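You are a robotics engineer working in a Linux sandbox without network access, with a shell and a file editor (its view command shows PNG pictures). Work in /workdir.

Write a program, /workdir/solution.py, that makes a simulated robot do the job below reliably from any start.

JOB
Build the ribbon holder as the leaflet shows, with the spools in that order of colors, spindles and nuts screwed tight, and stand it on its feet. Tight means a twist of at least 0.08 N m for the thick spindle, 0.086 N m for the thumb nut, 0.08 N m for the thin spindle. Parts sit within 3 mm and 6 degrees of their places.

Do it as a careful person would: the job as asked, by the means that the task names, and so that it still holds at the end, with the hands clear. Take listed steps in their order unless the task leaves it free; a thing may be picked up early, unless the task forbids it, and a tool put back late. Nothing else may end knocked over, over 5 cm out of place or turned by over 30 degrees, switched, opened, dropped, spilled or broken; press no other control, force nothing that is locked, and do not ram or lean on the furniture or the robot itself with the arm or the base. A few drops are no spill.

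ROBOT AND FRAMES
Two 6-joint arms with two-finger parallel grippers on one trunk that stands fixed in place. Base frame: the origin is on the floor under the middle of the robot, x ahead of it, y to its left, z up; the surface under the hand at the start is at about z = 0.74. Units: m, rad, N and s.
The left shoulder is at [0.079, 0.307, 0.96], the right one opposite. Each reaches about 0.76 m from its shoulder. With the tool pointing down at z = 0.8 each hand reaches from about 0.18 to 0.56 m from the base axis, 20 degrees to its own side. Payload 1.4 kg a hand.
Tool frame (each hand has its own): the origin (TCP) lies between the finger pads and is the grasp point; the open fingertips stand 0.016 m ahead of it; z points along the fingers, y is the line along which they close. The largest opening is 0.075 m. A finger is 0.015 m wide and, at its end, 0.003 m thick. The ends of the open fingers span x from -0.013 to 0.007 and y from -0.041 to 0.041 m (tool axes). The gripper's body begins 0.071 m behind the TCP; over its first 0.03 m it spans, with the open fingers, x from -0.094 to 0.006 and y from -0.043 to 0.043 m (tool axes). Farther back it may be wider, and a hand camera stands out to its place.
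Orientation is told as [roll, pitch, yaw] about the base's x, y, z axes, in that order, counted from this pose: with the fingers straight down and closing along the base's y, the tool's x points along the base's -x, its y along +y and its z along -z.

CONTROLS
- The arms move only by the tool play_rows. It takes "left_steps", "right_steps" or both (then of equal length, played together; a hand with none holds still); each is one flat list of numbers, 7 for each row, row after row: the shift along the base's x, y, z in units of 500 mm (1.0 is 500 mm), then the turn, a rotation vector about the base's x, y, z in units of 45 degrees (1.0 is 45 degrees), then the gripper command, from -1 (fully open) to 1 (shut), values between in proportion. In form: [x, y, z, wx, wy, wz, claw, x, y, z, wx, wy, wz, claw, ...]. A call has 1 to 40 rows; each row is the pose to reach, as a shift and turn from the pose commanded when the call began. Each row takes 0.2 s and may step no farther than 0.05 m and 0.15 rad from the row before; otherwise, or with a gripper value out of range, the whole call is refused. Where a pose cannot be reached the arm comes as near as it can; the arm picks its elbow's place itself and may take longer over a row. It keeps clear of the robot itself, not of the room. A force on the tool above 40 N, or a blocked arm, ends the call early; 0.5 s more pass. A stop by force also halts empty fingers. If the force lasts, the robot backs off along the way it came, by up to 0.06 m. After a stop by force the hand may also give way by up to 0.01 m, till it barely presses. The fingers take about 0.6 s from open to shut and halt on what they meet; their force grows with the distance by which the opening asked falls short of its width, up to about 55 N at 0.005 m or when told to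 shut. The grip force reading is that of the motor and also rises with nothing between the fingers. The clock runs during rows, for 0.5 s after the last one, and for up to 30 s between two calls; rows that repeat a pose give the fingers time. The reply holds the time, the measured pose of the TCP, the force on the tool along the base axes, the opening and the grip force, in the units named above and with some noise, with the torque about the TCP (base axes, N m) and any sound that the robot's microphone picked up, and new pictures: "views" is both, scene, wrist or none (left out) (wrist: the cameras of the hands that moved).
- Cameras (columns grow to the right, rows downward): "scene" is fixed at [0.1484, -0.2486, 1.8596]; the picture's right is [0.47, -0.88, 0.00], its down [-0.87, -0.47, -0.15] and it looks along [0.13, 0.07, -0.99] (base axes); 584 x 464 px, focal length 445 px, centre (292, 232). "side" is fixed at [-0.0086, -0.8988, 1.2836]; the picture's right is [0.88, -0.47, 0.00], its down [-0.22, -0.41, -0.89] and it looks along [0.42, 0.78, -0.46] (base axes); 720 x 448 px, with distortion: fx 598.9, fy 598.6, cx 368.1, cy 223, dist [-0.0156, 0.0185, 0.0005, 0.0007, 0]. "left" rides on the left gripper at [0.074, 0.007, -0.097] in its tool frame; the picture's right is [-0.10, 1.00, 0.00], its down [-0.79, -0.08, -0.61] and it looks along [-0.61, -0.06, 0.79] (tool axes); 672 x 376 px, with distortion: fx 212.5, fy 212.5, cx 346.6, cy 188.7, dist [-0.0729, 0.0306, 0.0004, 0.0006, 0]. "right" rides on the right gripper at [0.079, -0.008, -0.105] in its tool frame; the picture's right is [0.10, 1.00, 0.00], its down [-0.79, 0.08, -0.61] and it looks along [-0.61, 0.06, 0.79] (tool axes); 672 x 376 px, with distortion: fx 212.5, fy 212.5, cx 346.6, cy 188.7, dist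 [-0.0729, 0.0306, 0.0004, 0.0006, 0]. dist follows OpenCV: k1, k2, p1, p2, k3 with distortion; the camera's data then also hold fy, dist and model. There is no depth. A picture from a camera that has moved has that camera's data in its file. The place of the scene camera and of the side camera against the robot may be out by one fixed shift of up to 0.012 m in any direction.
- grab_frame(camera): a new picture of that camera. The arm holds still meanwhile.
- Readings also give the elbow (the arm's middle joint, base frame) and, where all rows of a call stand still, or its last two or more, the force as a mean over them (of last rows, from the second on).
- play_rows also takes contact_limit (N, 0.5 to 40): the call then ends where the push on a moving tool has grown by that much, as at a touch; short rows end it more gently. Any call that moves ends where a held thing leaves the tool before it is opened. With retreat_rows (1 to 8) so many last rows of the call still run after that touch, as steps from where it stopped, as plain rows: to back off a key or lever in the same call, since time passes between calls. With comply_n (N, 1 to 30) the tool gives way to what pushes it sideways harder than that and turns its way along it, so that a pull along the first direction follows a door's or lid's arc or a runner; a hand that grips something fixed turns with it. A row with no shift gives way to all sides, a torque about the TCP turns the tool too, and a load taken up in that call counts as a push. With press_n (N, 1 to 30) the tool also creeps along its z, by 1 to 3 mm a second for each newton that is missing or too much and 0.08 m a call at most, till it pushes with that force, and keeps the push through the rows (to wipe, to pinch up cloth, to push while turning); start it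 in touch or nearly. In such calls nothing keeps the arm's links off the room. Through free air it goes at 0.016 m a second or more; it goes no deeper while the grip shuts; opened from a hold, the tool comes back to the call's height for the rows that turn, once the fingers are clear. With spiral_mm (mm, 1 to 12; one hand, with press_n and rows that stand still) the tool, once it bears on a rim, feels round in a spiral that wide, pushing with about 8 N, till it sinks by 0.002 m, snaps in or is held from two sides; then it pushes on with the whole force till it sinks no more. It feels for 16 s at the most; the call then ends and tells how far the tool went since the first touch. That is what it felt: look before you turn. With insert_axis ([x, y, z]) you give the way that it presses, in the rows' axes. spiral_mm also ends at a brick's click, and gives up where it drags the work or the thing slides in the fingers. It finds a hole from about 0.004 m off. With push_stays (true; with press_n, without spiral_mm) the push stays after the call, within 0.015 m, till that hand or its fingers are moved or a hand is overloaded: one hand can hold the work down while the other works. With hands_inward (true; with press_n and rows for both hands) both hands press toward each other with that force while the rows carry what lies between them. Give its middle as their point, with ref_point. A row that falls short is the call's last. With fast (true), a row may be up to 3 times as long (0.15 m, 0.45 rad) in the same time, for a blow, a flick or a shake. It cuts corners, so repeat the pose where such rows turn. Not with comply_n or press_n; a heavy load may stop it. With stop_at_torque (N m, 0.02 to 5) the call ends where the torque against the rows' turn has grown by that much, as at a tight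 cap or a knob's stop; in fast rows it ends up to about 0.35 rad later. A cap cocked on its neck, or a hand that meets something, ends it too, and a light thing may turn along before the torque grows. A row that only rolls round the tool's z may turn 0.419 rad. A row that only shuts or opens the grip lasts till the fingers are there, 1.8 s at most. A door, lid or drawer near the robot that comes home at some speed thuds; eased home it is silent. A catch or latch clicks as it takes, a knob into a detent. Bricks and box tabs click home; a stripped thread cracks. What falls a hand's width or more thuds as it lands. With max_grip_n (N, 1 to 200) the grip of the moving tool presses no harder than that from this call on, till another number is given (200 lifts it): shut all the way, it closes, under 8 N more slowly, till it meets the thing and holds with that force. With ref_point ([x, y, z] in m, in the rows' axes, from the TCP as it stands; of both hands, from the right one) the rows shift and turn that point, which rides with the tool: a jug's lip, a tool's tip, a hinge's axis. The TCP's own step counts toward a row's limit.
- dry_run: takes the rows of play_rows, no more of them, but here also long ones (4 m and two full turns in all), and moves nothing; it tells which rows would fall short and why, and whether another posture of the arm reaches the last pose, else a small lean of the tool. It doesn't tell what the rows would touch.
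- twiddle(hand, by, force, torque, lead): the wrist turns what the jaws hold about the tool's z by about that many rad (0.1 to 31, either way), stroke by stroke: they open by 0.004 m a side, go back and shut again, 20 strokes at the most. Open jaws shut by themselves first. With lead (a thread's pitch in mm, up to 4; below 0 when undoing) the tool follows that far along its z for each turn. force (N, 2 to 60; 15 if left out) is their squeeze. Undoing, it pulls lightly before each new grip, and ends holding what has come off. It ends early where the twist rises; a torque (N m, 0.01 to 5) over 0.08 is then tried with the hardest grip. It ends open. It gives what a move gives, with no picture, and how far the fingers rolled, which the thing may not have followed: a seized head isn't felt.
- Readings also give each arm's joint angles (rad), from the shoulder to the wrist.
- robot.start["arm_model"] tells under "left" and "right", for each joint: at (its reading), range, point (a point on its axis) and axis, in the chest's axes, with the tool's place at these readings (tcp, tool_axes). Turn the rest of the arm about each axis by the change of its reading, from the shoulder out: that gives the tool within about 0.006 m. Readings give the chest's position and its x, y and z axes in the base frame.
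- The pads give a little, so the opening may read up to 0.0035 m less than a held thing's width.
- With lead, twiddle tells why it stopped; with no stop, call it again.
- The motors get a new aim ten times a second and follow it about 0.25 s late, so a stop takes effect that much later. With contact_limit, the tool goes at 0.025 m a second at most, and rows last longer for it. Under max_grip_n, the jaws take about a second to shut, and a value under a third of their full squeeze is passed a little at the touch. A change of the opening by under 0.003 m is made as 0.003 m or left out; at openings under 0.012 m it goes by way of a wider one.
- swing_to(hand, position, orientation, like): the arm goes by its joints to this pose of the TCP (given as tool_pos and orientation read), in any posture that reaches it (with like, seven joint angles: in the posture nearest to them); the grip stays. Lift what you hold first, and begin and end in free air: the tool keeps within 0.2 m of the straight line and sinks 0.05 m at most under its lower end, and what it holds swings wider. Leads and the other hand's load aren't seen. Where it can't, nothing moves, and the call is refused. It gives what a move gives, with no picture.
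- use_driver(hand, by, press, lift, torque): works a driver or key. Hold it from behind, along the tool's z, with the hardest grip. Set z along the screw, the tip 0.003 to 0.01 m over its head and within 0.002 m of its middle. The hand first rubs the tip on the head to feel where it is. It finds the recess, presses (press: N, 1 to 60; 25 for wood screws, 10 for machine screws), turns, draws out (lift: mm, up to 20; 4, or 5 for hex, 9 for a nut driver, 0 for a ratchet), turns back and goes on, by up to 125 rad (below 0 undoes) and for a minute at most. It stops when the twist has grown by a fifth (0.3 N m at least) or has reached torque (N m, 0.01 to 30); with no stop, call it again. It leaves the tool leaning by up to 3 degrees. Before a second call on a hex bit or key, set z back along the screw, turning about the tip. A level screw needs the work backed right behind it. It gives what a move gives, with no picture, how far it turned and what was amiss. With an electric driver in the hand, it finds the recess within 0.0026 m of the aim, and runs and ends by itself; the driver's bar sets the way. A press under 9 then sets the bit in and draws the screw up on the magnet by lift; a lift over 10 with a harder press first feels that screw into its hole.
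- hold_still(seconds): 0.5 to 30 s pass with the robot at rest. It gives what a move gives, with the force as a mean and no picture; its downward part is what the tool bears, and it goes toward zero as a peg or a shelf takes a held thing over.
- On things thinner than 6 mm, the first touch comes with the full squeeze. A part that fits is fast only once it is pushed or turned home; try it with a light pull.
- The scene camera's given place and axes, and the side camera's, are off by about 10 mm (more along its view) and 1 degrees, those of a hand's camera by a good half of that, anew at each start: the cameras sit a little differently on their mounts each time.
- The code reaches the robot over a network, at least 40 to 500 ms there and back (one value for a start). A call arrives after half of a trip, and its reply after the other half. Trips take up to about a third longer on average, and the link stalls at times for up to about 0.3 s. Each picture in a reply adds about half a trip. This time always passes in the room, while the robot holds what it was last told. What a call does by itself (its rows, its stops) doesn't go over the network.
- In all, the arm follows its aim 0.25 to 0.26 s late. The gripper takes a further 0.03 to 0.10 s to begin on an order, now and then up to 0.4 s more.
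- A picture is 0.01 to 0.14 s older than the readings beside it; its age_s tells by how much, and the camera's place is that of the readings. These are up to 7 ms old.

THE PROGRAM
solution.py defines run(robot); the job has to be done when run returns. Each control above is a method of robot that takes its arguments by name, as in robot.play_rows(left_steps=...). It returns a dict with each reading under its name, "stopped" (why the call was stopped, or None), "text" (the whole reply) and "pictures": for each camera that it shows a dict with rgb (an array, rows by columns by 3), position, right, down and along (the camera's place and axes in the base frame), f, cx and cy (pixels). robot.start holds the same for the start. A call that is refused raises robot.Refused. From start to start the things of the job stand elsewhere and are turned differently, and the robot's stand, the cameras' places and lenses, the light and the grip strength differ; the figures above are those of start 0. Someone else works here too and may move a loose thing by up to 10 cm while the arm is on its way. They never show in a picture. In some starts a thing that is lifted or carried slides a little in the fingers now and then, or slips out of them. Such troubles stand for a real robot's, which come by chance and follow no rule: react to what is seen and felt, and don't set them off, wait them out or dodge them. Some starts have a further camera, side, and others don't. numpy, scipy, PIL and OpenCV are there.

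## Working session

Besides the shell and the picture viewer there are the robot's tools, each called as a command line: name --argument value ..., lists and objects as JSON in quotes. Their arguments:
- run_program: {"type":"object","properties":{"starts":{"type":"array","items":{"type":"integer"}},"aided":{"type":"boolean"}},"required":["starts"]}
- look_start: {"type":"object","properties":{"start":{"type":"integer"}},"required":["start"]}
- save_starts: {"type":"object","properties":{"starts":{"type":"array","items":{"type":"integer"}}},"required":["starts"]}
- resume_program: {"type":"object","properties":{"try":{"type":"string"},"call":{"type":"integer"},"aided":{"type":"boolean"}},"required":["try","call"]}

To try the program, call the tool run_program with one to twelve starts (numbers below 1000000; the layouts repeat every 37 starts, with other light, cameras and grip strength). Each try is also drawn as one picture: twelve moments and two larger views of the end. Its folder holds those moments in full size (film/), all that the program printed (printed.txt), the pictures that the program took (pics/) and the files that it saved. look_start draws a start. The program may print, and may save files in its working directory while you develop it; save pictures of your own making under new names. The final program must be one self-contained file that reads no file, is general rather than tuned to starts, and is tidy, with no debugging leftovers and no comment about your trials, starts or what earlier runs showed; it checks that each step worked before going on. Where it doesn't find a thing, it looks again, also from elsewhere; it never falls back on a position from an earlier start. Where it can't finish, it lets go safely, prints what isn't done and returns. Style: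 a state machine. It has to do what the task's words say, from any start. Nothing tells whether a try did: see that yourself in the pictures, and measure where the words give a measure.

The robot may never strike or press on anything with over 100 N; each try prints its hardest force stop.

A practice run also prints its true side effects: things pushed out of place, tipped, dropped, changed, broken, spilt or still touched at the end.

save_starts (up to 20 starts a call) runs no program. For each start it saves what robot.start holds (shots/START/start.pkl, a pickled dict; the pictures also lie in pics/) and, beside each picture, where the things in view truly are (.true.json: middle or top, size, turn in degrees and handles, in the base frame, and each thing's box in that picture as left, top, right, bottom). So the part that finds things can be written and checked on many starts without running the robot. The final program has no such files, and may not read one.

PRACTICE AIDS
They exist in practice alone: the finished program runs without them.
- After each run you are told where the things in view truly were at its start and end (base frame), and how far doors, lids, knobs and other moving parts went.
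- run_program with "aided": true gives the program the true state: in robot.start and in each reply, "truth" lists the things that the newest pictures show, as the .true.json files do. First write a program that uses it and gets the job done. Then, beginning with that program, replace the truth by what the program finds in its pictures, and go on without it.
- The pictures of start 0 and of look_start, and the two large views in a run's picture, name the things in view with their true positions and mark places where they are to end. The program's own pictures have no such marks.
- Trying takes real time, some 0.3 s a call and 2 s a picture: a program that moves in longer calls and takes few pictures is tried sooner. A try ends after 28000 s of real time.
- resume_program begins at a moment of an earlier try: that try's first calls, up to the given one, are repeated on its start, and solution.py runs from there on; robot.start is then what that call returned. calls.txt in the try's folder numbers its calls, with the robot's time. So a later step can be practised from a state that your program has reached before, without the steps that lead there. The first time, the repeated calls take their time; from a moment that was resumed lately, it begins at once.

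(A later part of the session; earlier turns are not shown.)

```bash
cd /workdir/src; cat p9_job.py
```

```text
# ---------------------------------------------------------------------------
# The job
# ---------------------------------------------------------------------------

STACKS = {"thin": ("pink", "orange", "teal", "blue", "purple"), "thick": ("red", "yellow", "green")}
ORDER = ("thick", "thin", "rail", *STACKS["thin"], *STACKS["thick"], "plain panel", *NUTS)
# Where each part ends, in the frame of the threaded panel.
SEATS = {name: Pose((*HOLE[name], 0)) for name in HOLE}
SEATS.update({name: Pose((*HOLE[spindle], count * SPOOLS[name][1][4]))
              for spindle, names in STACKS.items() for count, name in enumerate(names, 1)})
SEATS["plain panel"] = Pose((0, 0, BODY + PANEL))
NUT_SPINDLE = dict(zip(NUTS, STACKS))
SEATS.update({name: Pose((*HOLE[NUT_SPINDLE[name]], BODY + PANEL + NUT_HEIGHT)) for name in NUTS})
# The length of thread that each screwed part has to go down.
THREADS = {"thick": 0.01, "thin": 0.01, **dict.fromkeys(NUTS, STUD - PANEL)}
# The state that puts each part on.
MOUNTING = {"rail": "push_in", "plain panel": "lay_on", **dict.fromkeys(SPOOLS, "slip_on"),
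            **dict.fromkeys(THREADS, "start_thread")}
# So many troubles are put up with at one step of the leaflet.
PATIENCE = 10
# The tool's pose on a panel that it grips by its rounded edge.
SIDE_GRIP = Pose((0.036, -0.003, -PANEL / 2), [(0, 0, -1), (-1, 0, 0), (0, 1, 0)])
# The plain panel is the same either way up.
FLIPS = (Pose(), Pose((0, 0, -PANEL), about(0, math.pi)))


class Job:
    """The state machine. Each state does a step, checks it and names the next."""

    def __init__(self, robot):
        self.link = Link(robot)
        self.left, self.right = self.arms = [Arm(self.link, hand) for hand in ("left", "right")]
        self.scene = Scene(self.arms)
        self.eyes = Eyes(self.scene)
        self.hands = Hands(self.scene, self.eyes)
        self.things = self.scene.things
        self.views, self.landmarks = [], None
        self.to_do = list(ORDER)
        self.tight, self.threading, self.stands = set(), False, False
        self.troubles = collections.Counter()
        self.state, self.failed = "survey", None

    @property
    def holder(self):
        return self.things[HOLDER]

    @property
    def part(self):
        return self.things[self.to_do[0]]

    @property
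    def seat(self):
        return self.holder.pose @ SEATS[self.part.name]

    @property
    def setbacks(self):
        """How many troubles there have been at the present step of the leaflet."""
        return self.troubles[len(self.to_do)]

    def take_views(self, arm, postures):
        for joints in postures:
            self.views.append(self.scene.view_from(arm, joints))
            mark_spools(self.views[-1])
        self.scene.park(arm)

    def take_stock(self):
        """Calibrates the arms and lists the things that the pictures so far show."""
        poses, _ = calibrate(self.arms, self.views)
        panel = make_panel(HOLDER)
        panel.pose = find_flat_panel(panel, self.views)
        if panel.pose is None:
            raise Trouble("the threaded panel is not to be seen")
        for view in self.views:
            mark_panel(view, panel, self.scene.standing(self.things.get(panel.name)))
        poses, _ = calibrate(self.arms, self.views)
        near = nearest_views(self.views, panel, panel.pose, 4)
        panel.pose, _ = pin_down(panel, near, panel.pose, 0.02, LYING)
        board = find_board(self.views)
        if board is None:
            raise Trouble("the board and its racks are not to be seen")
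        self.scene.board = make_board(board)
        things = [panel, make_panel("plain panel", board @ RACKED)]
        things += [make_rod(name, board @ Pose((RACK_X, y, RACK_TOP))) for name, y in RACK_Y.items()]
        things += [make_spool(name, SPOOLS[name][1], poses[name]) for name in SPOOLS if name in poses]
        self.things.clear()
        self.things.update({thing.name: thing for thing in things})
        for name, pose in zip(NUTS, find_nuts(self.views, self.scene)):
            self.things[name] = make_nut(name, pose)
        self.landmarks = np.array([pose.p for pose in poses.values()])

    def survey(self):
        """Looks over the table from high up with both arms; a repeat looks from elsewhere."""
        aside = self.setbacks % 3 * np.array([0.08, 0, 0, 0, 0, 0.25])
        for arm in self.arms:
            self.scene.park(arm)
            arm.shake([arm.aimed_joints])
        for arm in self.arms:
            self.take_views(arm, (LOOKOUTS + aside) * MIRROR[arm.hand])
        self.take_stock()
        return "look_closer"

    def look_closer(self):
        """Looks from near by in many postures, which pins the calibration down, until all parts are found."""
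        for arm in self.arms:
            used = [view.joints for view in self.views if view.arm is arm][len(LOOKOUTS):]
            self.take_views(arm, varied_postures(self.scene, arm, self.landmarks, 9, used))
        self.take_stock()
        missing = [name for name in ORDER if name not in self.things]
        if missing:
            self.landmarks = self.scene.board.pose(grid(0.15, *BOARD_HALF))
            raise Trouble("not to be seen: " + ", ".join(missing))
        return "place_holder"

    def unfit_from_above(self, pose):
        """How badly a pose of the holder suits work on its spindles with the hand upright."""
        radii = np.linalg.norm((pose(HOLES) - ROOT["right"])[:, :2], axis=1)
        racked = [thing.pose.p[:2] for thing in self.scene.standing() if thing.name in RACK_Y]
        if (span(pose(SEATS[self.part.name].p) - ROOT["right"]) > 0.448
                or (racked and cdist(pose(HOLES)[:, :2], racked).min() < 0.07)):
            return math.inf
        return 6 * max(0.0, radii.max() - 0.38, 0.28 - radii.min())

    def unfit_from_side(self, pose):
        """How badly a pose of the holder suits work with the hand level."""
        tool = pose @ SEATS["plain panel"] @ SIDE_GRIP
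        if joint_room(inverse("right", tool)) < 0:
            return math.inf
        room = min(joint_room(self.right.solve(tool.backed(back))) for back in (0, 0.04))
        handle = min(map(span, pose(HOLES) - ROOT["right"]))
        beyond = 2 * max(0.0, handle - 0.5) + 8 * max(0.0, handle - 0.535)
        if self.to_do:
            beyond += 1.5 * max(0.0, span(pose.p - ROOT["left"]) - 0.52)
        return 3 * max(0.0, 0.15 - room) + beyond if room > 0.04 else math.inf

    def place_holder(self):
        """Brings the holder to where the right arm can do the next step on it."""
        if self.to_do and self.part.name != "plain panel":
            turns = (0.0, -0.3, 0.3, -0.6, 0.6) if self.holder.handles else (0.0,)
            self.hands.arrange(self.unfit_from_above, turns)
            return "take_part"
        turns = wrap(np.radians(np.arange(-130, -29, 8)) - self.holder.pose.yaw)
        self.hands.arrange(self.unfit_from_side, (0.0, *turns))
        return "take_panel" if self.to_do else "stand_up"

    def take_part(self):
        name = self.part.name
        self.hands.fetch(self.part, SMALL_LEAN if name in SPOOLS else (0.0,))
        return MOUNTING[name]

    def start_thread(self):
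        """Sets a spindle or nut on its thread and turns it once; a nut then can't fall off."""
        arm, name, thread = self.right, self.part.name, THREADS[self.part.name]
        home = self.hands.line_up(
            SEATS[name], lambda seat: orbit(arm, seat, arm.held, -ROLL, ROLL, 1.0)[0], thread + 0.014)
        up = self.holder.pose.axis
        touch = home.shifted(thread * up)
        if name == "thick":
            # Its thread begins right at the tip, so there is no drop to be felt.
            spot = self.hands.set_on(touch, 0.007)
        else:
            spot = self.hands.feel_in(self.hands.feel_rim(touch, 0.008), 0.007, 0.002)
        found, self.threading = self.seat.shifted(spot), True
        self.hands.stroke(found.shifted(thread * up), 0.016)
        if name not in NUTS:
            return "try_thread"
        self.hands.ease(found, views="wrist")
        if self.eyes.locate(self.holder, arm.look()) and span((arm.pose @ arm.held).p - self.seat.p) > 0.007:
            self.threading = False
            raise Trouble(f"the {name} is beside its stud")
        return "tighten"

    def reach_thread(self):
        """Takes hold again of a spindle or nut that stands on its thread, and turns it once."""
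        arm, part, held = self.right, self.part, in_fingers(self.part.tips)
        self.scene.make_way(arm)
        arm.set_opening(part.width + 2 * FINGER_ROOM)
        pose = orbit(arm, part.pose, held, -ROLL, ROLL, 1.0)[0]
        self.scene.travel(arm, pose.backed(0.055))
        self.hands.take(arm, part, pose, held, 0.055)
        self.threading = True
        self.hands.stroke(part.pose, 0.016, stop_at_torque=0.09)
        return "try_thread"

    def try_thread(self):
        """Pulls lightly at the part: if its thread has taken, the holder comes along."""
        arm, name, start = self.right, self.part.name, self.right.pose
        sunk, self.threading = np.linalg.norm((start @ arm.held).p - self.seat.p) < 0.009, False
        self.hands.hoist(arm, 0.007)
        view = arm.look()
        lift = self.eyes.lift_of_holder(self.holder, SEATS[name], view)
        if lift is None:
            taken = sunk and not self.eyes.locate(self.holder, view)
        else:
            taken = lift > (arm.pose.p[2] - start.p[2]) / 2
        if not taken:
            raise Trouble(f"the thread of the {name} didn't take")
        arm.slide(start.shifted(-0.002 * UP), 0.01, fading=3, free=False, views="wrist")
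        drift = (arm.pose @ arm.held).p - self.seat.p
        self.holder.pose = self.holder.pose.shifted(drift * (1, 1, 0))
        self.eyes.locate(self.holder, arm.look())
        return "tighten"

    def tighten(self):
        """Screws the part down until the twist stops a fresh stroke at once.

        Pressed on the board as it is, the holder only turns along at a far
        greater twist than is asked for, so that too shows the part tight.
        """
        arm, part, seat = self.right, self.part, self.seat
        arm.load, arm.held, part.pose = None, in_fingers(part.tips), seat
        stopped = self.threading = False
        for _ in range(32):
            home, yaw = stopped, self.holder.pose.yaw
            self.hands.regrip(part, seat)
            stopped = self.hands.stroke(seat, PRESS, stop_at_torque=0.15 if home else 0.09)
            self.hands.ease(seat, views="wrist")
            self.eyes.locate(self.holder, arm.look())
            if span(self.seat.p - seat.p) > 0.003:
                part.pose = seat = self.seat
            turned_along = wrap(yaw - self.holder.pose.yaw) > 0.35
            if turned_along or (home and stopped and arm.joints[5] < 0.6 - ROLL):
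                self.tight.add(part.name)
                arm.set_opening(part.width + 2 * FINGER_ROOM)
                self.hands.withdraw(arm)
                return "check_part"
        raise Trouble(f"the {part.name} doesn't get tight")

    def stance_over(self, seat, rise):
        arm = self.right
        stance = best_stance(
            self.scene, arm, seat, [arm.held], min(WIDEST, arm.load.width + 0.012),
            lambda pose: [pose.shifted(part * rise * UP) for part in (0, 0.5, 1)], [arm.load])
        if stance is None:
            raise Trouble(f"the hand has no room to put the {arm.load.name} in")
        return stance.pose

    def push_in(self):
        """Puts the rail's dowel into its hole."""
        arm, dowel = self.right, ROD_FOOT["rail"][1]
        home = self.hands.line_up(SEATS["rail"], lambda seat: self.stance_over(seat, 0.05), dowel + 0.014)
        up = self.holder.pose.axis
        self.hands.feel_in(self.hands.feel_rim(home.shifted(dowel * up), 0.011), 0.01, 0.004)
        arm.slide(home.shifted(-0.02 * up), fading=3, free=False)
        arm.relax()
        arm.let_go(0.006)
        self.hands.withdraw(arm, 0.05, up)
        return "check_part"

    def slip_on(self):
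        """Slips a spool over its spindle, down to its place or as far as the hand can follow."""
        arm, spool = self.right, self.part
        x, y, level = SEATS[spool.name].p
        lowest = max(level + 0.001, BODY + STUD - 0.074 - spool.tips)
        rise = BODY + STUD + spool.height + 0.016 - lowest
        goal = self.hands.line_up(Pose((x, y, lowest)), lambda seat: self.stance_over(seat, rise), rise)
        up = self.holder.pose.axis
        self.hands.feel_in(goal.shifted((BODY + spool.height - lowest) * up), 0.012, 0.005)
        arm.slide(goal, 0.007, fading=4, free=False)
        if (arm.pose.p - goal.p) @ up > 0.008:
            raise Trouble(f"the {spool.name} spool stuck on its spindle")
        arm.let_go(0.006)
        spool.pose = self.seat
        self.hands.withdraw(arm, BODY + STUD - lowest - spool.tips + 0.01, up)
        return "check_part"

    def take_panel(self):
        """Takes the plain panel out of its rack, by its rounded edge."""
        arm, panel = self.right, self.part
        self.eyes.find(panel)
        self.scene.make_way(arm)
        grasp = max((panel.pose @ flip @ SIDE_GRIP for flip in FLIPS), key=lambda pose: joint_room(
            np.array([arm.solve(pose), arm.solve(pose.backed(0.04))])))
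        arm.set_opening(PANEL + 2 * FINGER_ROOM)
        self.scene.travel(arm, grasp.backed(0.04))
        self.hands.take(arm, panel, grasp, SIDE_GRIP.inverse(), 0.04)
        self.hands.withdraw(arm, 0.035)
        return "lay_on"

    def lay_on(self):
        """Lowers the plain panel over the studs, guided by the left hand's camera."""
        arm = self.right
        over = arm.solve(self.seat.shifted((STUD + 0.025) * UP) @ arm.held.inverse())
        self.scene.travel(arm, max((over + (swing, 0, 0, 0, 0, 0) for swing in (-0.38, 0.38)),
                                   key=lambda joints: min(0.03, self.scene.clearance(arm, joints))))
        view, studs = self.eyes.sight_studs(self.left, self.holder, 2 * self.setbacks)
        up = studs.axis
        self.scene.travel(arm, studs.shifted((PANEL + 0.025) * up) @ arm.held.inverse())
        for height in (0.018, 0.009):
            arm.slide(studs.shifted((PANEL + height) * up) @ arm.held.inverse(), 0.01)
            arm.held = arm.pose.inverse() @ self.eyes.watch(arm, self.left.look())
        goal = self.hands.find_studs(studs, view.camera.p)
        arm.slide(goal.shifted(-(STUD + 0.015) * up) @ arm.held.inverse(), 0.004, fading=5, free=False)
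        if (self.eyes.watch(arm, self.left.look()).p - self.seat.p) @ up > 0.006:
            raise Trouble("the plain panel doesn't go down")
        arm.relax()
        arm.let_go(0.005)
        self.hands.withdraw(arm, 0.04)
        return "check_part"

    def stand_up(self):
        """Takes the holder by its upper panel and stands it on the panels' straight edges."""
        arm, holder = self.right, self.holder
        grip = SEATS["plain panel"] @ SIDE_GRIP
        self.scene.make_way(arm)
        holder.width = PANEL
        arm.set_opening(PANEL + 2 * FINGER_ROOM)
        view = self.scene.view_from(arm, (holder.pose @ grip).backed(0.04))
        if not self.eyes.refine(holder, view) and self.failed != "stand_up":
            raise Trouble("the holder is not to be seen from the side")
        self.hands.take(arm, holder, holder.pose @ grip, grip.inverse(), 0.04)
        pose = plan_standing(self.scene, arm)
        self.hands.hoist(arm, 0.015)
        arm.lose_aim()
        self.scene.travel(arm, pose.shifted(0.025 * UP))
        arm.slide(pose.shifted(-0.012 * UP), 0.004, fading=5, free=False)
        arm.let_go(FINGER_ROOM)
        holder.pose = pose @ arm.held
        self.hands.withdraw(arm)
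        return "inspect"

    def check_part(self):
        """Sees that the part sits at its place, and counts it to the holder."""
        part, seat = self.part, SEATS[self.part.name]
        gap = self.eyes.height_over(part, self.holder, seat)
        if gap is None:
            self.complain(f"the {part.name} is not at its place")
            return "place_holder"
        if gap > 0.007 or part.name in THREADS.keys() - self.tight:
            self.complain(f"the {part.name} is not home")
            self.tight.discard(part.name)
            part.pose = self.seat.shifted(gap * UP)
            return "reach_thread" if part.name in THREADS else "place_holder"
        mount(self.holder, self.things.pop(self.to_do.pop(0)), seat)
        return "place_holder"

    def inspect(self):
        """Sees that the holder stands on its feet."""
        holder, pose = self.holder, self.holder.pose
        attitudes = [Pose(pose.p, about(2, bearing(pose.R[:, 1]) - math.pi / 2) @ axes)
                     for axes in (ON_FEET.R, np.eye(3))]
        for arm, goal in self.eyes.outlooks(holder):
            view = self.eyes.look_from(arm, goal)
            for holder.pose, state in zip(attitudes, ("finish", "place_holder")):
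                if self.eyes.locate(holder, view):
                    return state
            holder.pose = pose
        raise Trouble("the holder is not to be seen standing")

    def finish(self):
        self.stands = True
        for arm in self.arms:
            self.scene.park(arm)
        return "done"

    def recover(self):
        """Brings the arms to rest after a trouble, and picks the step to go on with."""
        for arm in self.arms:
            self.hands.come_to_rest(arm)
        mounting = self.failed in ("start_thread", "reach_thread", "try_thread", "tighten",
                                   "push_in", "slip_on", "lay_on", "check_part")
        if mounting and self.right.load:
            if self.threading:
                return "try_thread"
            self.scene.park(self.left)
            self.hands.lift_clear()
            afresh = self.hands.holds_askew() or self.setbacks % 3 == 0
            if not (afresh and self.part.name in LOOSE):
                return MOUNTING[self.part.name]
            self.hands.put_aside(self.right)
            return "place_holder"
        self.threading = False
        for arm in self.arms:
            self.hands.free(arm)
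        if self.failed in ("survey", "look_closer", "inspect", "finish"):
            return self.failed
        return "check_part" if mounting else "inspect" if self.failed == "stand_up" else "place_holder"

    def give_up(self):
        """Lets go safely and tells what isn't done."""
        for arm in self.arms:
            for skill in (self.hands.come_to_rest, self.hands.free, self.scene.park):
                try:
                    skill(arm)
                except Trouble as trouble:
                    print(f"While clearing the {arm.hand} hand: {trouble}.")
        if self.to_do:
            print("Not mounted:", ", ".join(self.to_do) + ".")
        if not self.stands:
            print("The holder has not been stood on its feet.")
        return "done"

    def complain(self, trouble):
        print(f"{self.state}: {trouble}.")
        self.troubles[len(self.to_do)] += 1

    def step(self):
        """Runs one state. Trouble leads to recovery, too much of it at one step to giving up."""
        if self.setbacks > PATIENCE:
            self.state = "give_up"
        try:
            self.state = getattr(self, self.state)()
        except Trouble as trouble:
            self.complain(trouble)
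            if self.state != "recover":
                self.failed, self.state = self.state, "recover"


def mount(holder, part, seat):
    """Adds a part to the holder's shape, and notes by what the holder can now be carried."""
    x, y, top = seat.p
    if part.name in HOLE:
        holder.solids += rod_solids(part.name, (x, y))
    elif part.name == "plain panel":
        holder.solids.append(Plate(panel_outline(), BODY, top))
        holder.marks = np.vstack([holder.marks, part.marks + (0, 0, top, 0, 0, 0, 0)])
    elif part.name in NUTS:
        holder.solids.append(nut_head(top, (x, y)))
    else:
        holder.plain_solids.append(Cylinder(part.width / 2 - 0.001, top - part.height, top - 0.002, (x, y)))
    if part.name in STACKS:
        holder.handles[part.name] = BODY, 0.006
    elif part.name == "plain panel":
        holder.handles = dict.fromkeys(STACKS, (top, 0.006))
    elif part.name in NUTS:
        holder.handles[NUT_SPINDLE[part.name]] = top + part.tips - 0.003, part.width


def run(robot):
    job = Job(robot)
    while job.state != "done":
        job.step()
```

```bash
cd /workdir/src; cat p4_vision.py; cd ../dev; cat y1.py mk.sh; cat /tmp/d1.txt /tmp/d2.txt
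```

```text
# ---------------------------------------------------------------------------
# Vision
# ---------------------------------------------------------------------------


# A thing lies level, or leans on one of the board's edges.
LEANS = ((0, 0, 0), (0, 0.33, 0), (0, -0.33, 0), (0.33, 0, 0), (-0.33, 0, 0))


def sample(image, pixels):
    """Interpolates an image at an array of pixel positions."""
    flat = pixels.reshape(-1, 2).astype(np.float32)
    padded = np.pad(flat, ((0, -len(flat) % 256 or 256), (0, 0))).reshape(-1, 256, 2)
    values = cv2.remap(image, padded, None, cv2.INTER_LINEAR, borderMode=cv2.BORDER_REPLICATE)
    return values.reshape(-1, *image.shape[2:])[:len(flat)].reshape(
        pixels.shape[:-1] + image.shape[2:])


class View:
    """A picture of a hand's camera, with the state of the arm that took it."""

    def __init__(self, arm, picture):
        self.arm, self.joints, self.opening = arm, arm.joints, arm.opening
        self.rgb = np.ascontiguousarray(picture["rgb"], np.uint8)
        self.focal = np.array([picture["f"], picture.get("fy", picture["f"])])
        self.centre = np.array([picture["cx"], picture["cy"]])
        self.distortion = picture.get("dist", np.zeros(5))
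        self.marks = {}
        self.place()

    def place(self):
        """Puts the camera where the arm's calibration now has it."""
        self.tool = self.arm.true_pose(self.joints)
        self.camera = self.tool @ self.arm.mount

    def project(self, points):
        local = (points - self.camera.p) @ self.camera.R
        depth = np.maximum(local[..., 2], 0.2 * np.abs(local[..., :2]).max(-1) + 1e-6)
        x, y = local[..., 0] / depth, local[..., 1] / depth
        k1, k2, p1, p2, k3 = self.distortion
        r2 = x * x + y * y
        gain = 1 + r2 * (k1 + r2 * (k2 + r2 * k3))
        return self.centre + self.focal * np.stack([
            x * gain + 2 * p1 * x * y + p2 * (r2 + 2 * x * x),
            y * gain + 2 * p2 * x * y + p1 * (r2 + 2 * y * y)], -1)

    def rays(self, pixels):
        """Directions of pixels in the camera's frame."""
        matrix = np.diag([*self.focal, 1.0])
        matrix[:2, 2] = self.centre
        flat = cv2.undistortPoints(np.array(pixels, float).reshape(-1, 1, 2), matrix,
                                   np.array(self.distortion))[:, 0]
        return unit(np.column_stack([flat, np.ones(len(flat))]))

    def range_to(self, thing, pose):
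        """Distance from the camera to the nearest of a thing's solids."""
        return min(np.linalg.norm(pose(solid.middle) - self.camera.p) for solid in thing.solids)

    def hand_solids(self):
        return [(self.tool, PALM)] + [
            (self.tool.shifted(side * self.opening / 2 * self.tool.R[:, 1]), finger)
            for side, finger in FINGERS.items()]

    def shows(self, points, others=()):
        """Which points are in the picture and not behind the hand or other things."""
        pixels = self.project(points)
        seen = ((pixels > 4) & (pixels < np.array(self.rgb.shape[1::-1]) - 5)).all(-1)
        screens = [(pose, solid, 0.002) for pose, solid in self.hand_solids()]
        screens += [(thing.pose, solid, 0.001) for thing in others for solid in thing.all_solids]
        for pose, solid, grown in screens:
            local = pose.inverse()
            seen &= ~solid.hides(local(self.camera.p), local(points), grown)
        return seen

    def outline(self, thing, pose, others=()):
        """Visible edge samples of a thing: points, normals in the picture, signedness."""
        edges = thing.edges(pose.inverse()(self.camera.p))
        edges = edges[self.shows(pose(edges[:, :3]), others)]
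        points = pose(edges[:, :3])
        along = unit(self.project(points + 1e-4 * edges[:, 3:6] @ pose.R.T) - self.project(points))
        return points, along[:, ::-1] * (-1, 1), edges[:, 6] > 0

    @functools.lru_cache(maxsize=4)
    def smooth(self):
        return cv2.GaussianBlur(self.rgb.astype(np.float32), (0, 0), 0.6)

    def grain(self, blur=0):
        """Per pixel, the doubled direction of the edge there; short where it is faint."""
        if blur:
            return cv2.GaussianBlur(self.grain(), (0, 0), blur)
        image = np.sqrt(cv2.GaussianBlur(self.rgb.astype(np.float32), (0, 0), 1.1) + 4)
        dx, dy = (cv2.Sobel(image, -1, *order, scale=1 / 8) for order in ((1, 0), (0, 1)))
        xx, yy, xy = (dx * dx).sum(2), (dy * dy).sum(2), (dx * dy).sum(2)
        return np.dstack([xx - yy, 2 * xy]) / (xx + yy + 0.25 ** 2)[..., None]

    def warmth(self, others=()):
        """Per pixel, how much more red than blue there is; NaN where the table is hidden."""
        image = np.log(self.smooth() + 8)
        warmth = image[..., 0] - image[..., 2]
        hidden = np.pad(np.zeros(np.array(warmth.shape) - 2, np.uint8), 1, constant_values=1)
        screens = [(thing.pose, solid) for thing in others for solid in thing.all_solids]
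        for pose, solid in self.hand_solids() + screens:
            corners = pose(solid.corners)
            if ((corners - self.camera.p) @ self.camera.axis).max() > 0:
                hull = cv2.convexHull(self.project(corners).round().astype(np.int32))
                cv2.fillConvexPoly(hidden, hull, 1)
        hidden = cv2.dilate(hidden, np.ones((7, 7), np.uint8)) > 0
        return np.where(hidden, np.nan, warmth - np.percentile(warmth[~hidden], 35))

    def edge_offsets(self, pixels, normals, signed, reach):
        """How far along its normal the edge nearest each pixel lies, and how strong it is."""
        steps = np.arange(-round(2 * reach) - 2, round(2 * reach) + 3) / 2
        line = pixels[:, None] + steps[:, None] * normals[:, None]
        along = (normals[:, ::-1] * (-1, 1))[:, None]
        profile = sum(sample(self.smooth(), line + k * along) for k in (-1, 0, 1)) / 3
        rises, colour = profile[:, 2:] - profile[:, :-2], np.ptp(profile, axis=2)
        whitening = np.maximum(rises.max(2) + rises.min(2).clip(None, 0), colour[:, :-2] - colour[:, 2:])
        shade = np.sqrt(220 / (profile.mean((1, 2)) + 10))[:, None]
        slope = np.where(signed[:, None], shade * whitening, np.linalg.norm(rises, axis=2))
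        before, middle, after = slope[:, :-2], slope[:, 1:-1], slope[:, 2:]
        peaks = np.where((middle >= before) & (middle > after), middle.clip(0), 0)
        best = (np.sqrt(peaks) * np.exp(-0.5 * (steps[2:-2] / reach) ** 2)).argmax(1)
        at = np.arange(len(best)), best
        bend = np.maximum(2 * middle[at] - before[at] - after[at], 1e-6)
        return steps[2:-2][best] + np.clip(0.25 * (after[at] - before[at]) / bend, -0.5, 0.5), peaks[at]

    def flatten(self, height, radius, cell):
        """The level plane at a height as seen from above: its points and their colours."""
        ticks = np.arange(-radius, radius, cell)
        x, y = np.meshgrid(ticks + self.camera.p[0], ticks + self.camera.p[1])
        points = np.dstack([x, y, np.full_like(x, height)])
        return points, sample(self.smooth(), self.project(points))


def nudged(pose, step, axes):
    """A pose after a small shift and turn, both given in some axes."""
    return Pose(pose.p + axes @ step[:3], turn(axes @ step[3:]) @ pose.R)


def fit(thing, views, start, spread, others=(), axes=np.eye(3), reaches=(3, 2, 1.5, 1.5)):
    """Lays a thing's edges on those of the pictures.

    `spread` is how far its pose may be from `start`: three shifts and three
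    turns in `axes`. Returns the pose, the share of its visible edges that
    were met, and their number.
    """
    step, spread = np.zeros(6), np.array(spread, float) + 1e-7
    for reach in reaches:
        pose = nudged(start, step, axes)
        slopes, offsets, weights = [np.zeros((0, 6))], [], []
        for view in views:
            points, normals, signed = view.outline(thing, pose, others)
            if not len(points):
                continue
            pixels = view.project(points)
            offset, strength = view.edge_offsets(pixels, normals, signed, reach)
            moves = [np.broadcast_to(axis, points.shape) for axis in axes.T]
            moves += [np.cross(axis, points - pose.p) for axis in axes.T]
            moved = view.project(points + 1e-5 * np.array(moves))
            slopes.append(((moved - pixels) * normals).sum(2).T / 1e-5)
            offsets += list(offset)
            weights += list(strength ** 2 / (strength ** 2 + 6.0 ** 2))
        if len(offsets) < 12:
            return start, 0.0, len(offsets)
        slopes, offsets, weights = np.vstack(slopes), np.array(offsets), np.array(weights)
        change = np.zeros(6)
        for scale in (1.5, 0.8, 0.4, 0.25, 0.25):
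            trust = weights / (1 + ((offsets - slopes @ change) / (scale * reach)) ** 2)
            change = np.linalg.solve(
                slopes.T @ (slopes * trust[:, None]) + np.diag(spread ** -2),
                slopes.T @ (trust * offsets) - step / spread ** 2)
        step = step + change
    met = (np.abs(offsets - slopes @ change) < 0.8) & (weights > 0.4)
    return nudged(start, step, axes), float(met.mean()), len(met)


def search(thing, views, starts, shifts, others=()):
    """The pose, among shifts of some poses, at which a thing's edges match best."""
    best, cell = (-1.0, starts[0]), np.linalg.norm(shifts[1] - shifts[0])
    for start in starts:
        total, count = np.zeros(len(shifts)), 0
        for view in views:
            points, normals, _ = view.outline(thing, start, others)
            every = max(1, len(points) // 60)
            points, (nx, ny) = points[::every], normals[::every].T
            doubled = np.column_stack([nx * nx - ny * ny, 2 * nx * ny])
            grain = view.grain(int(0.45 * cell * view.focal[0] / view.range_to(thing, starts[0])))
            for first in range(0, len(shifts), 2000) if len(points) else ():
                pixels = view.project(shifts[first:first + 2000, None] + points)
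                total[first:first + 2000] += (sample(grain, pixels) * doubled).sum((1, 2))
            count += len(points)
        score = total.max() / (count + 10)
        if score > best[0]:
            best = score, start.shifted(shifts[total.argmax()])
    return best[1], float(best[0])


def grid(cell, *reaches, axes=np.eye(3)):
    """Shifts that fill a box, which reaches so far along each of the axes."""
    ticks = [cell * np.arange(-round(reach / cell), round(reach / cell) + 1)
             for reach in (*reaches, 0, 0)[:3]]
    return np.stack(np.meshgrid(*ticks), -1).reshape(-1, 3) @ axes.T


def ring_colour(view, spool, pose):
    """Name of the ribbon colour on a spool's face, if it is one."""
    bore, inner, outer, _, _ = spool.size
    rings = [pose(circle(radius, 0)[:, :3]) for radius in ((inner + outer) / 2, (bore + inner) / 2)]
    seen = view.shows(rings[0]) & view.shows(rings[1])
    if seen.sum() < 8:
        return None
    colour, white = (np.median(sample(view.smooth(), view.project(ring[seen])), 0) for ring in rings)
    distance = np.linalg.norm(pose.p - view.camera.p)
    misses = {}
    for name, (share, _) in SPOOLS.items():
        # From afar, blur mixes the ribbon's colour and the dark bore into the white.
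        for mixed in np.linspace(0, min(0.85, 1.8 * distance), 7):
            ratio = np.log(np.array(share) / (1 - mixed + mixed * np.array(share)))
            miss = np.log((colour + 1) / (white + 1)) - ratio
            misses[name, mixed] = np.linalg.norm(miss - 0.6 * miss.mean()) / np.linalg.norm(ratio)
    name, mixed = min(misses, key=misses.get)
    return name if misses[name, mixed] < 0.33 else None


def fit_spool(view, spool, start, others=()):
    """A spool's pose from the rings on its face in one picture, with the share met."""
    scale = view.focal[0] / np.linalg.norm(start.p - view.camera.p)
    reaches = [max(1.2, scale * reach) for reach in (0.003, 0.002, 0.0015, 0.001)]
    pose, met, count = fit(spool, [view], start, (0.03,) * 3 + (0.3, 0.3, 0), others,
                           start.R, reaches)
    return pose, met * min(1.0, count / 36)


def spot_spools(view):
    """The spools that a picture shows lying about: colour -> pose of the upper face."""
    cell = 0.0015
    points, colours = view.flatten(BOARD + 0.025, 0.42, cell)
    whiteness = np.log(colours.min(2) + 15)
    radii = cell * np.hypot(*np.meshgrid(np.arange(-22, 23), np.arange(-22, 23)))
    match = 0
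    for size, scale in itertools.product((NARROW, BROAD), (0.88, 1.0, 1.13)):
        bore, inner, outer, rim = scale * np.array(size[:4])
        white = ((radii > bore) & (radii < inner)) | ((radii > outer) & (radii < rim))
        face = cv2.GaussianBlur(white.astype(np.float32), (0, 0), 0.9)
        mask = ((radii > bore + 0.8 * cell) & (radii < rim - cell / 2)).astype(np.float32)
        face = (face - face[mask > 0].mean()) * mask
        mean, square = (cv2.filter2D(x, -1, mask / mask.sum()) for x in (whiteness, whiteness ** 2))
        spread = np.sqrt(np.maximum(square - mean ** 2, 0) + 0.04 ** 2)
        match = np.maximum(match, cv2.filter2D(whiteness, -1, face) / spread
                           / np.linalg.norm(face) / math.sqrt(mask.sum()))
    peaks = (match > 0.3) & (match == cv2.dilate(match, np.ones((21, 21), np.uint8)))
    places = points[peaks][np.argsort(-match[peaks])]
    found = {}
    for place in places[view.shows(places)][:30]:
        best, level = (0.7, None, None), {}
        for tilt, size in itertools.product(LEANS, (NARROW, BROAD)):
            if any(tilt) and (best[1] or level[size] < 0.25):
                continue
            spool = make_spool("spool", size)
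            sight = place - view.camera.p
            start = Pose(view.camera.p + sight * (BOARD + size[4] - view.camera.p[2]) / sight[2],
                         turn(tilt))
            pose, met = fit_spool(view, spool, start)
            level.setdefault(size, met)
            name = ring_colour(view, spool, pose) if met > best[0] else None
            if name and SPOOLS[name][1] is size and abs(pose.p[2] - start.p[2]) < 0.05:
                best = met, name, pose
        if best[1] and best[1] not in found:
            found[best[1]] = best[2]
    return found


MAP_CELL = 0.003
MAP = np.stack(np.meshgrid(np.arange(0.12, 0.85, MAP_CELL), np.arange(-0.78, 0.7, MAP_CELL),
                           indexing="ij"), -1)


def warmth_map(views, heights, others=()):
    """The warmth of colour that the pictures agree on over the table, at some heights."""
    layers = []
    for view in views:
        warmth = view.warmth(others)
        for height in heights:
            points = np.dstack([MAP, np.full(MAP.shape[:2], height)])
            near = np.linalg.norm(points - view.camera.p, axis=2) < 0.6
            layers.append(np.where(near, sample(warmth, view.project(points)), np.nan))
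    layers = np.sort(layers, axis=0)
    counts = np.isfinite(layers).sum(0)
    return np.nan_to_num(np.take_along_axis(layers, (0.4 * counts).astype(int)[None], 0)[0])


def footprints(warmth, solids, height, yaws, rim=0.012):
    """Where a map is warm within a cut through some solids and not around it.

    Yields level poses with their contrast, the best first.
    """
    middle = np.mean([solid.middle for solid in solids], 0) * (1, 1, 0)
    reach = max(span(solid.middle - middle) + solid.reach for solid in solids) + rim
    offsets = grid(MAP_CELL, reach, reach)
    side = round(math.sqrt(len(offsets)))
    contrasts = []
    for yaw in yaws:
        points = offsets @ about(2, yaw) + middle + height * UP
        gaps = np.min([solid.distance(points) for solid in solids], 0).reshape(side, side).T
        inside, around = gaps < 0, (gaps > MAP_CELL) & (gaps < MAP_CELL + rim)
        contrasts.append(cv2.filter2D(warmth, -1, inside / inside.sum() - around / around.sum()))
    best, turns = np.max(contrasts, 0), np.argmax(contrasts, 0)
    peaks = best == cv2.dilate(best, np.ones((15, 15), np.uint8))
    for at in sorted(zip(*np.nonzero(peaks & (best > 0.05))), key=lambda at: -best[at]):
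        axes = about(2, yaws[turns[at]])
        yield Pose(np.append(MAP[at], 0) - axes @ middle, axes), float(best[at])
def experiment(robot):
    drive(restore(robot))
#!/bin/bash
# usage: mk.sh experiment.py
cd /workdir; cat src/p*.py dev/harness.py dev/$1 > solution.py; python3 -m py_compile solution.py && echo built
```

```bash
cd /workdir/dev; cat dryall.sh; sleep 200; cat /tmp/d1.txt /tmp/d2.txt
```

```text
#!/bin/bash
cd /workdir/dev
(python3 dry.py 0 1 2 3 4 5 6 7 8 9 10 11 12 13 14 15 16 17 > /tmp/d1.txt 2>&1 &  python3 dry.py 19 20 21 22 23 24 25 26 27 28 29 30 31 32 33 34 35 36 55 > /tmp/d2.txt 2>&1; wait); cat /tmp/d1.txt /tmp/d2.txt
0 t 1207 calls 484 pics 76 cpu 70 room -0.04 body 0.063  drag-thr(0.40,-0.19) LLLL r-lead(0.49,-0.01,-98)  r-lead(0.34,-0.08,-97)  r-lead(0.49,-0.01,-97)  
1 t 1122 calls 442 pics 68 cpu 58 room -0.00 body 9.000 R drag-thr(0.40,-0.17) LLLRL r-lead(0.49,0.02,-98)  r-lead(0.43,-0.16,-132)  r-lead(0.41,-0.16,-149)  
   ROUTE right [ 0.583  0.392  1.512  1.213 -0.001 -1.534] [ 0.398 -0.13   0.94 ] c0.030 -> [ 0.263  0.887  1.344  0.135 -0.007 -0.018] [ 0.631 -0.146  0.821] c0.012 load None
  FAIL take_part ['nut 2'] Trouble('there is no clear way for the right arm')
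2 t 1369 calls 532 pics 82 cpu 77 room 0.00 body 0.073 R drag-thr(0.35,-0.11) LLLLLLLL r-lead(0.48,0.01,-98)  r-lead(0.38,-0.09,-132)  r-lead(0.48,0.01,-97)  
19 t 1352 calls 532 pics 81 cpu 90 room 0.03 body 9.000 R drag-thr(0.38,-0.16) LLLLRLL r-lead(0.49,0.02,-98)  r-lead(0.41,-0.18,-132)  r-lead(0.56,-0.15,-114)  
20 t 1327 calls 547 pics 81 cpu 94 room -0.03 body 0.032 R drag-thr(0.34,-0.09) LLLLLL r-lead(0.40,0.10,-82)  r-lead(0.31,-0.02,-116) R r-lead(0.40,0.10,-81)  
```

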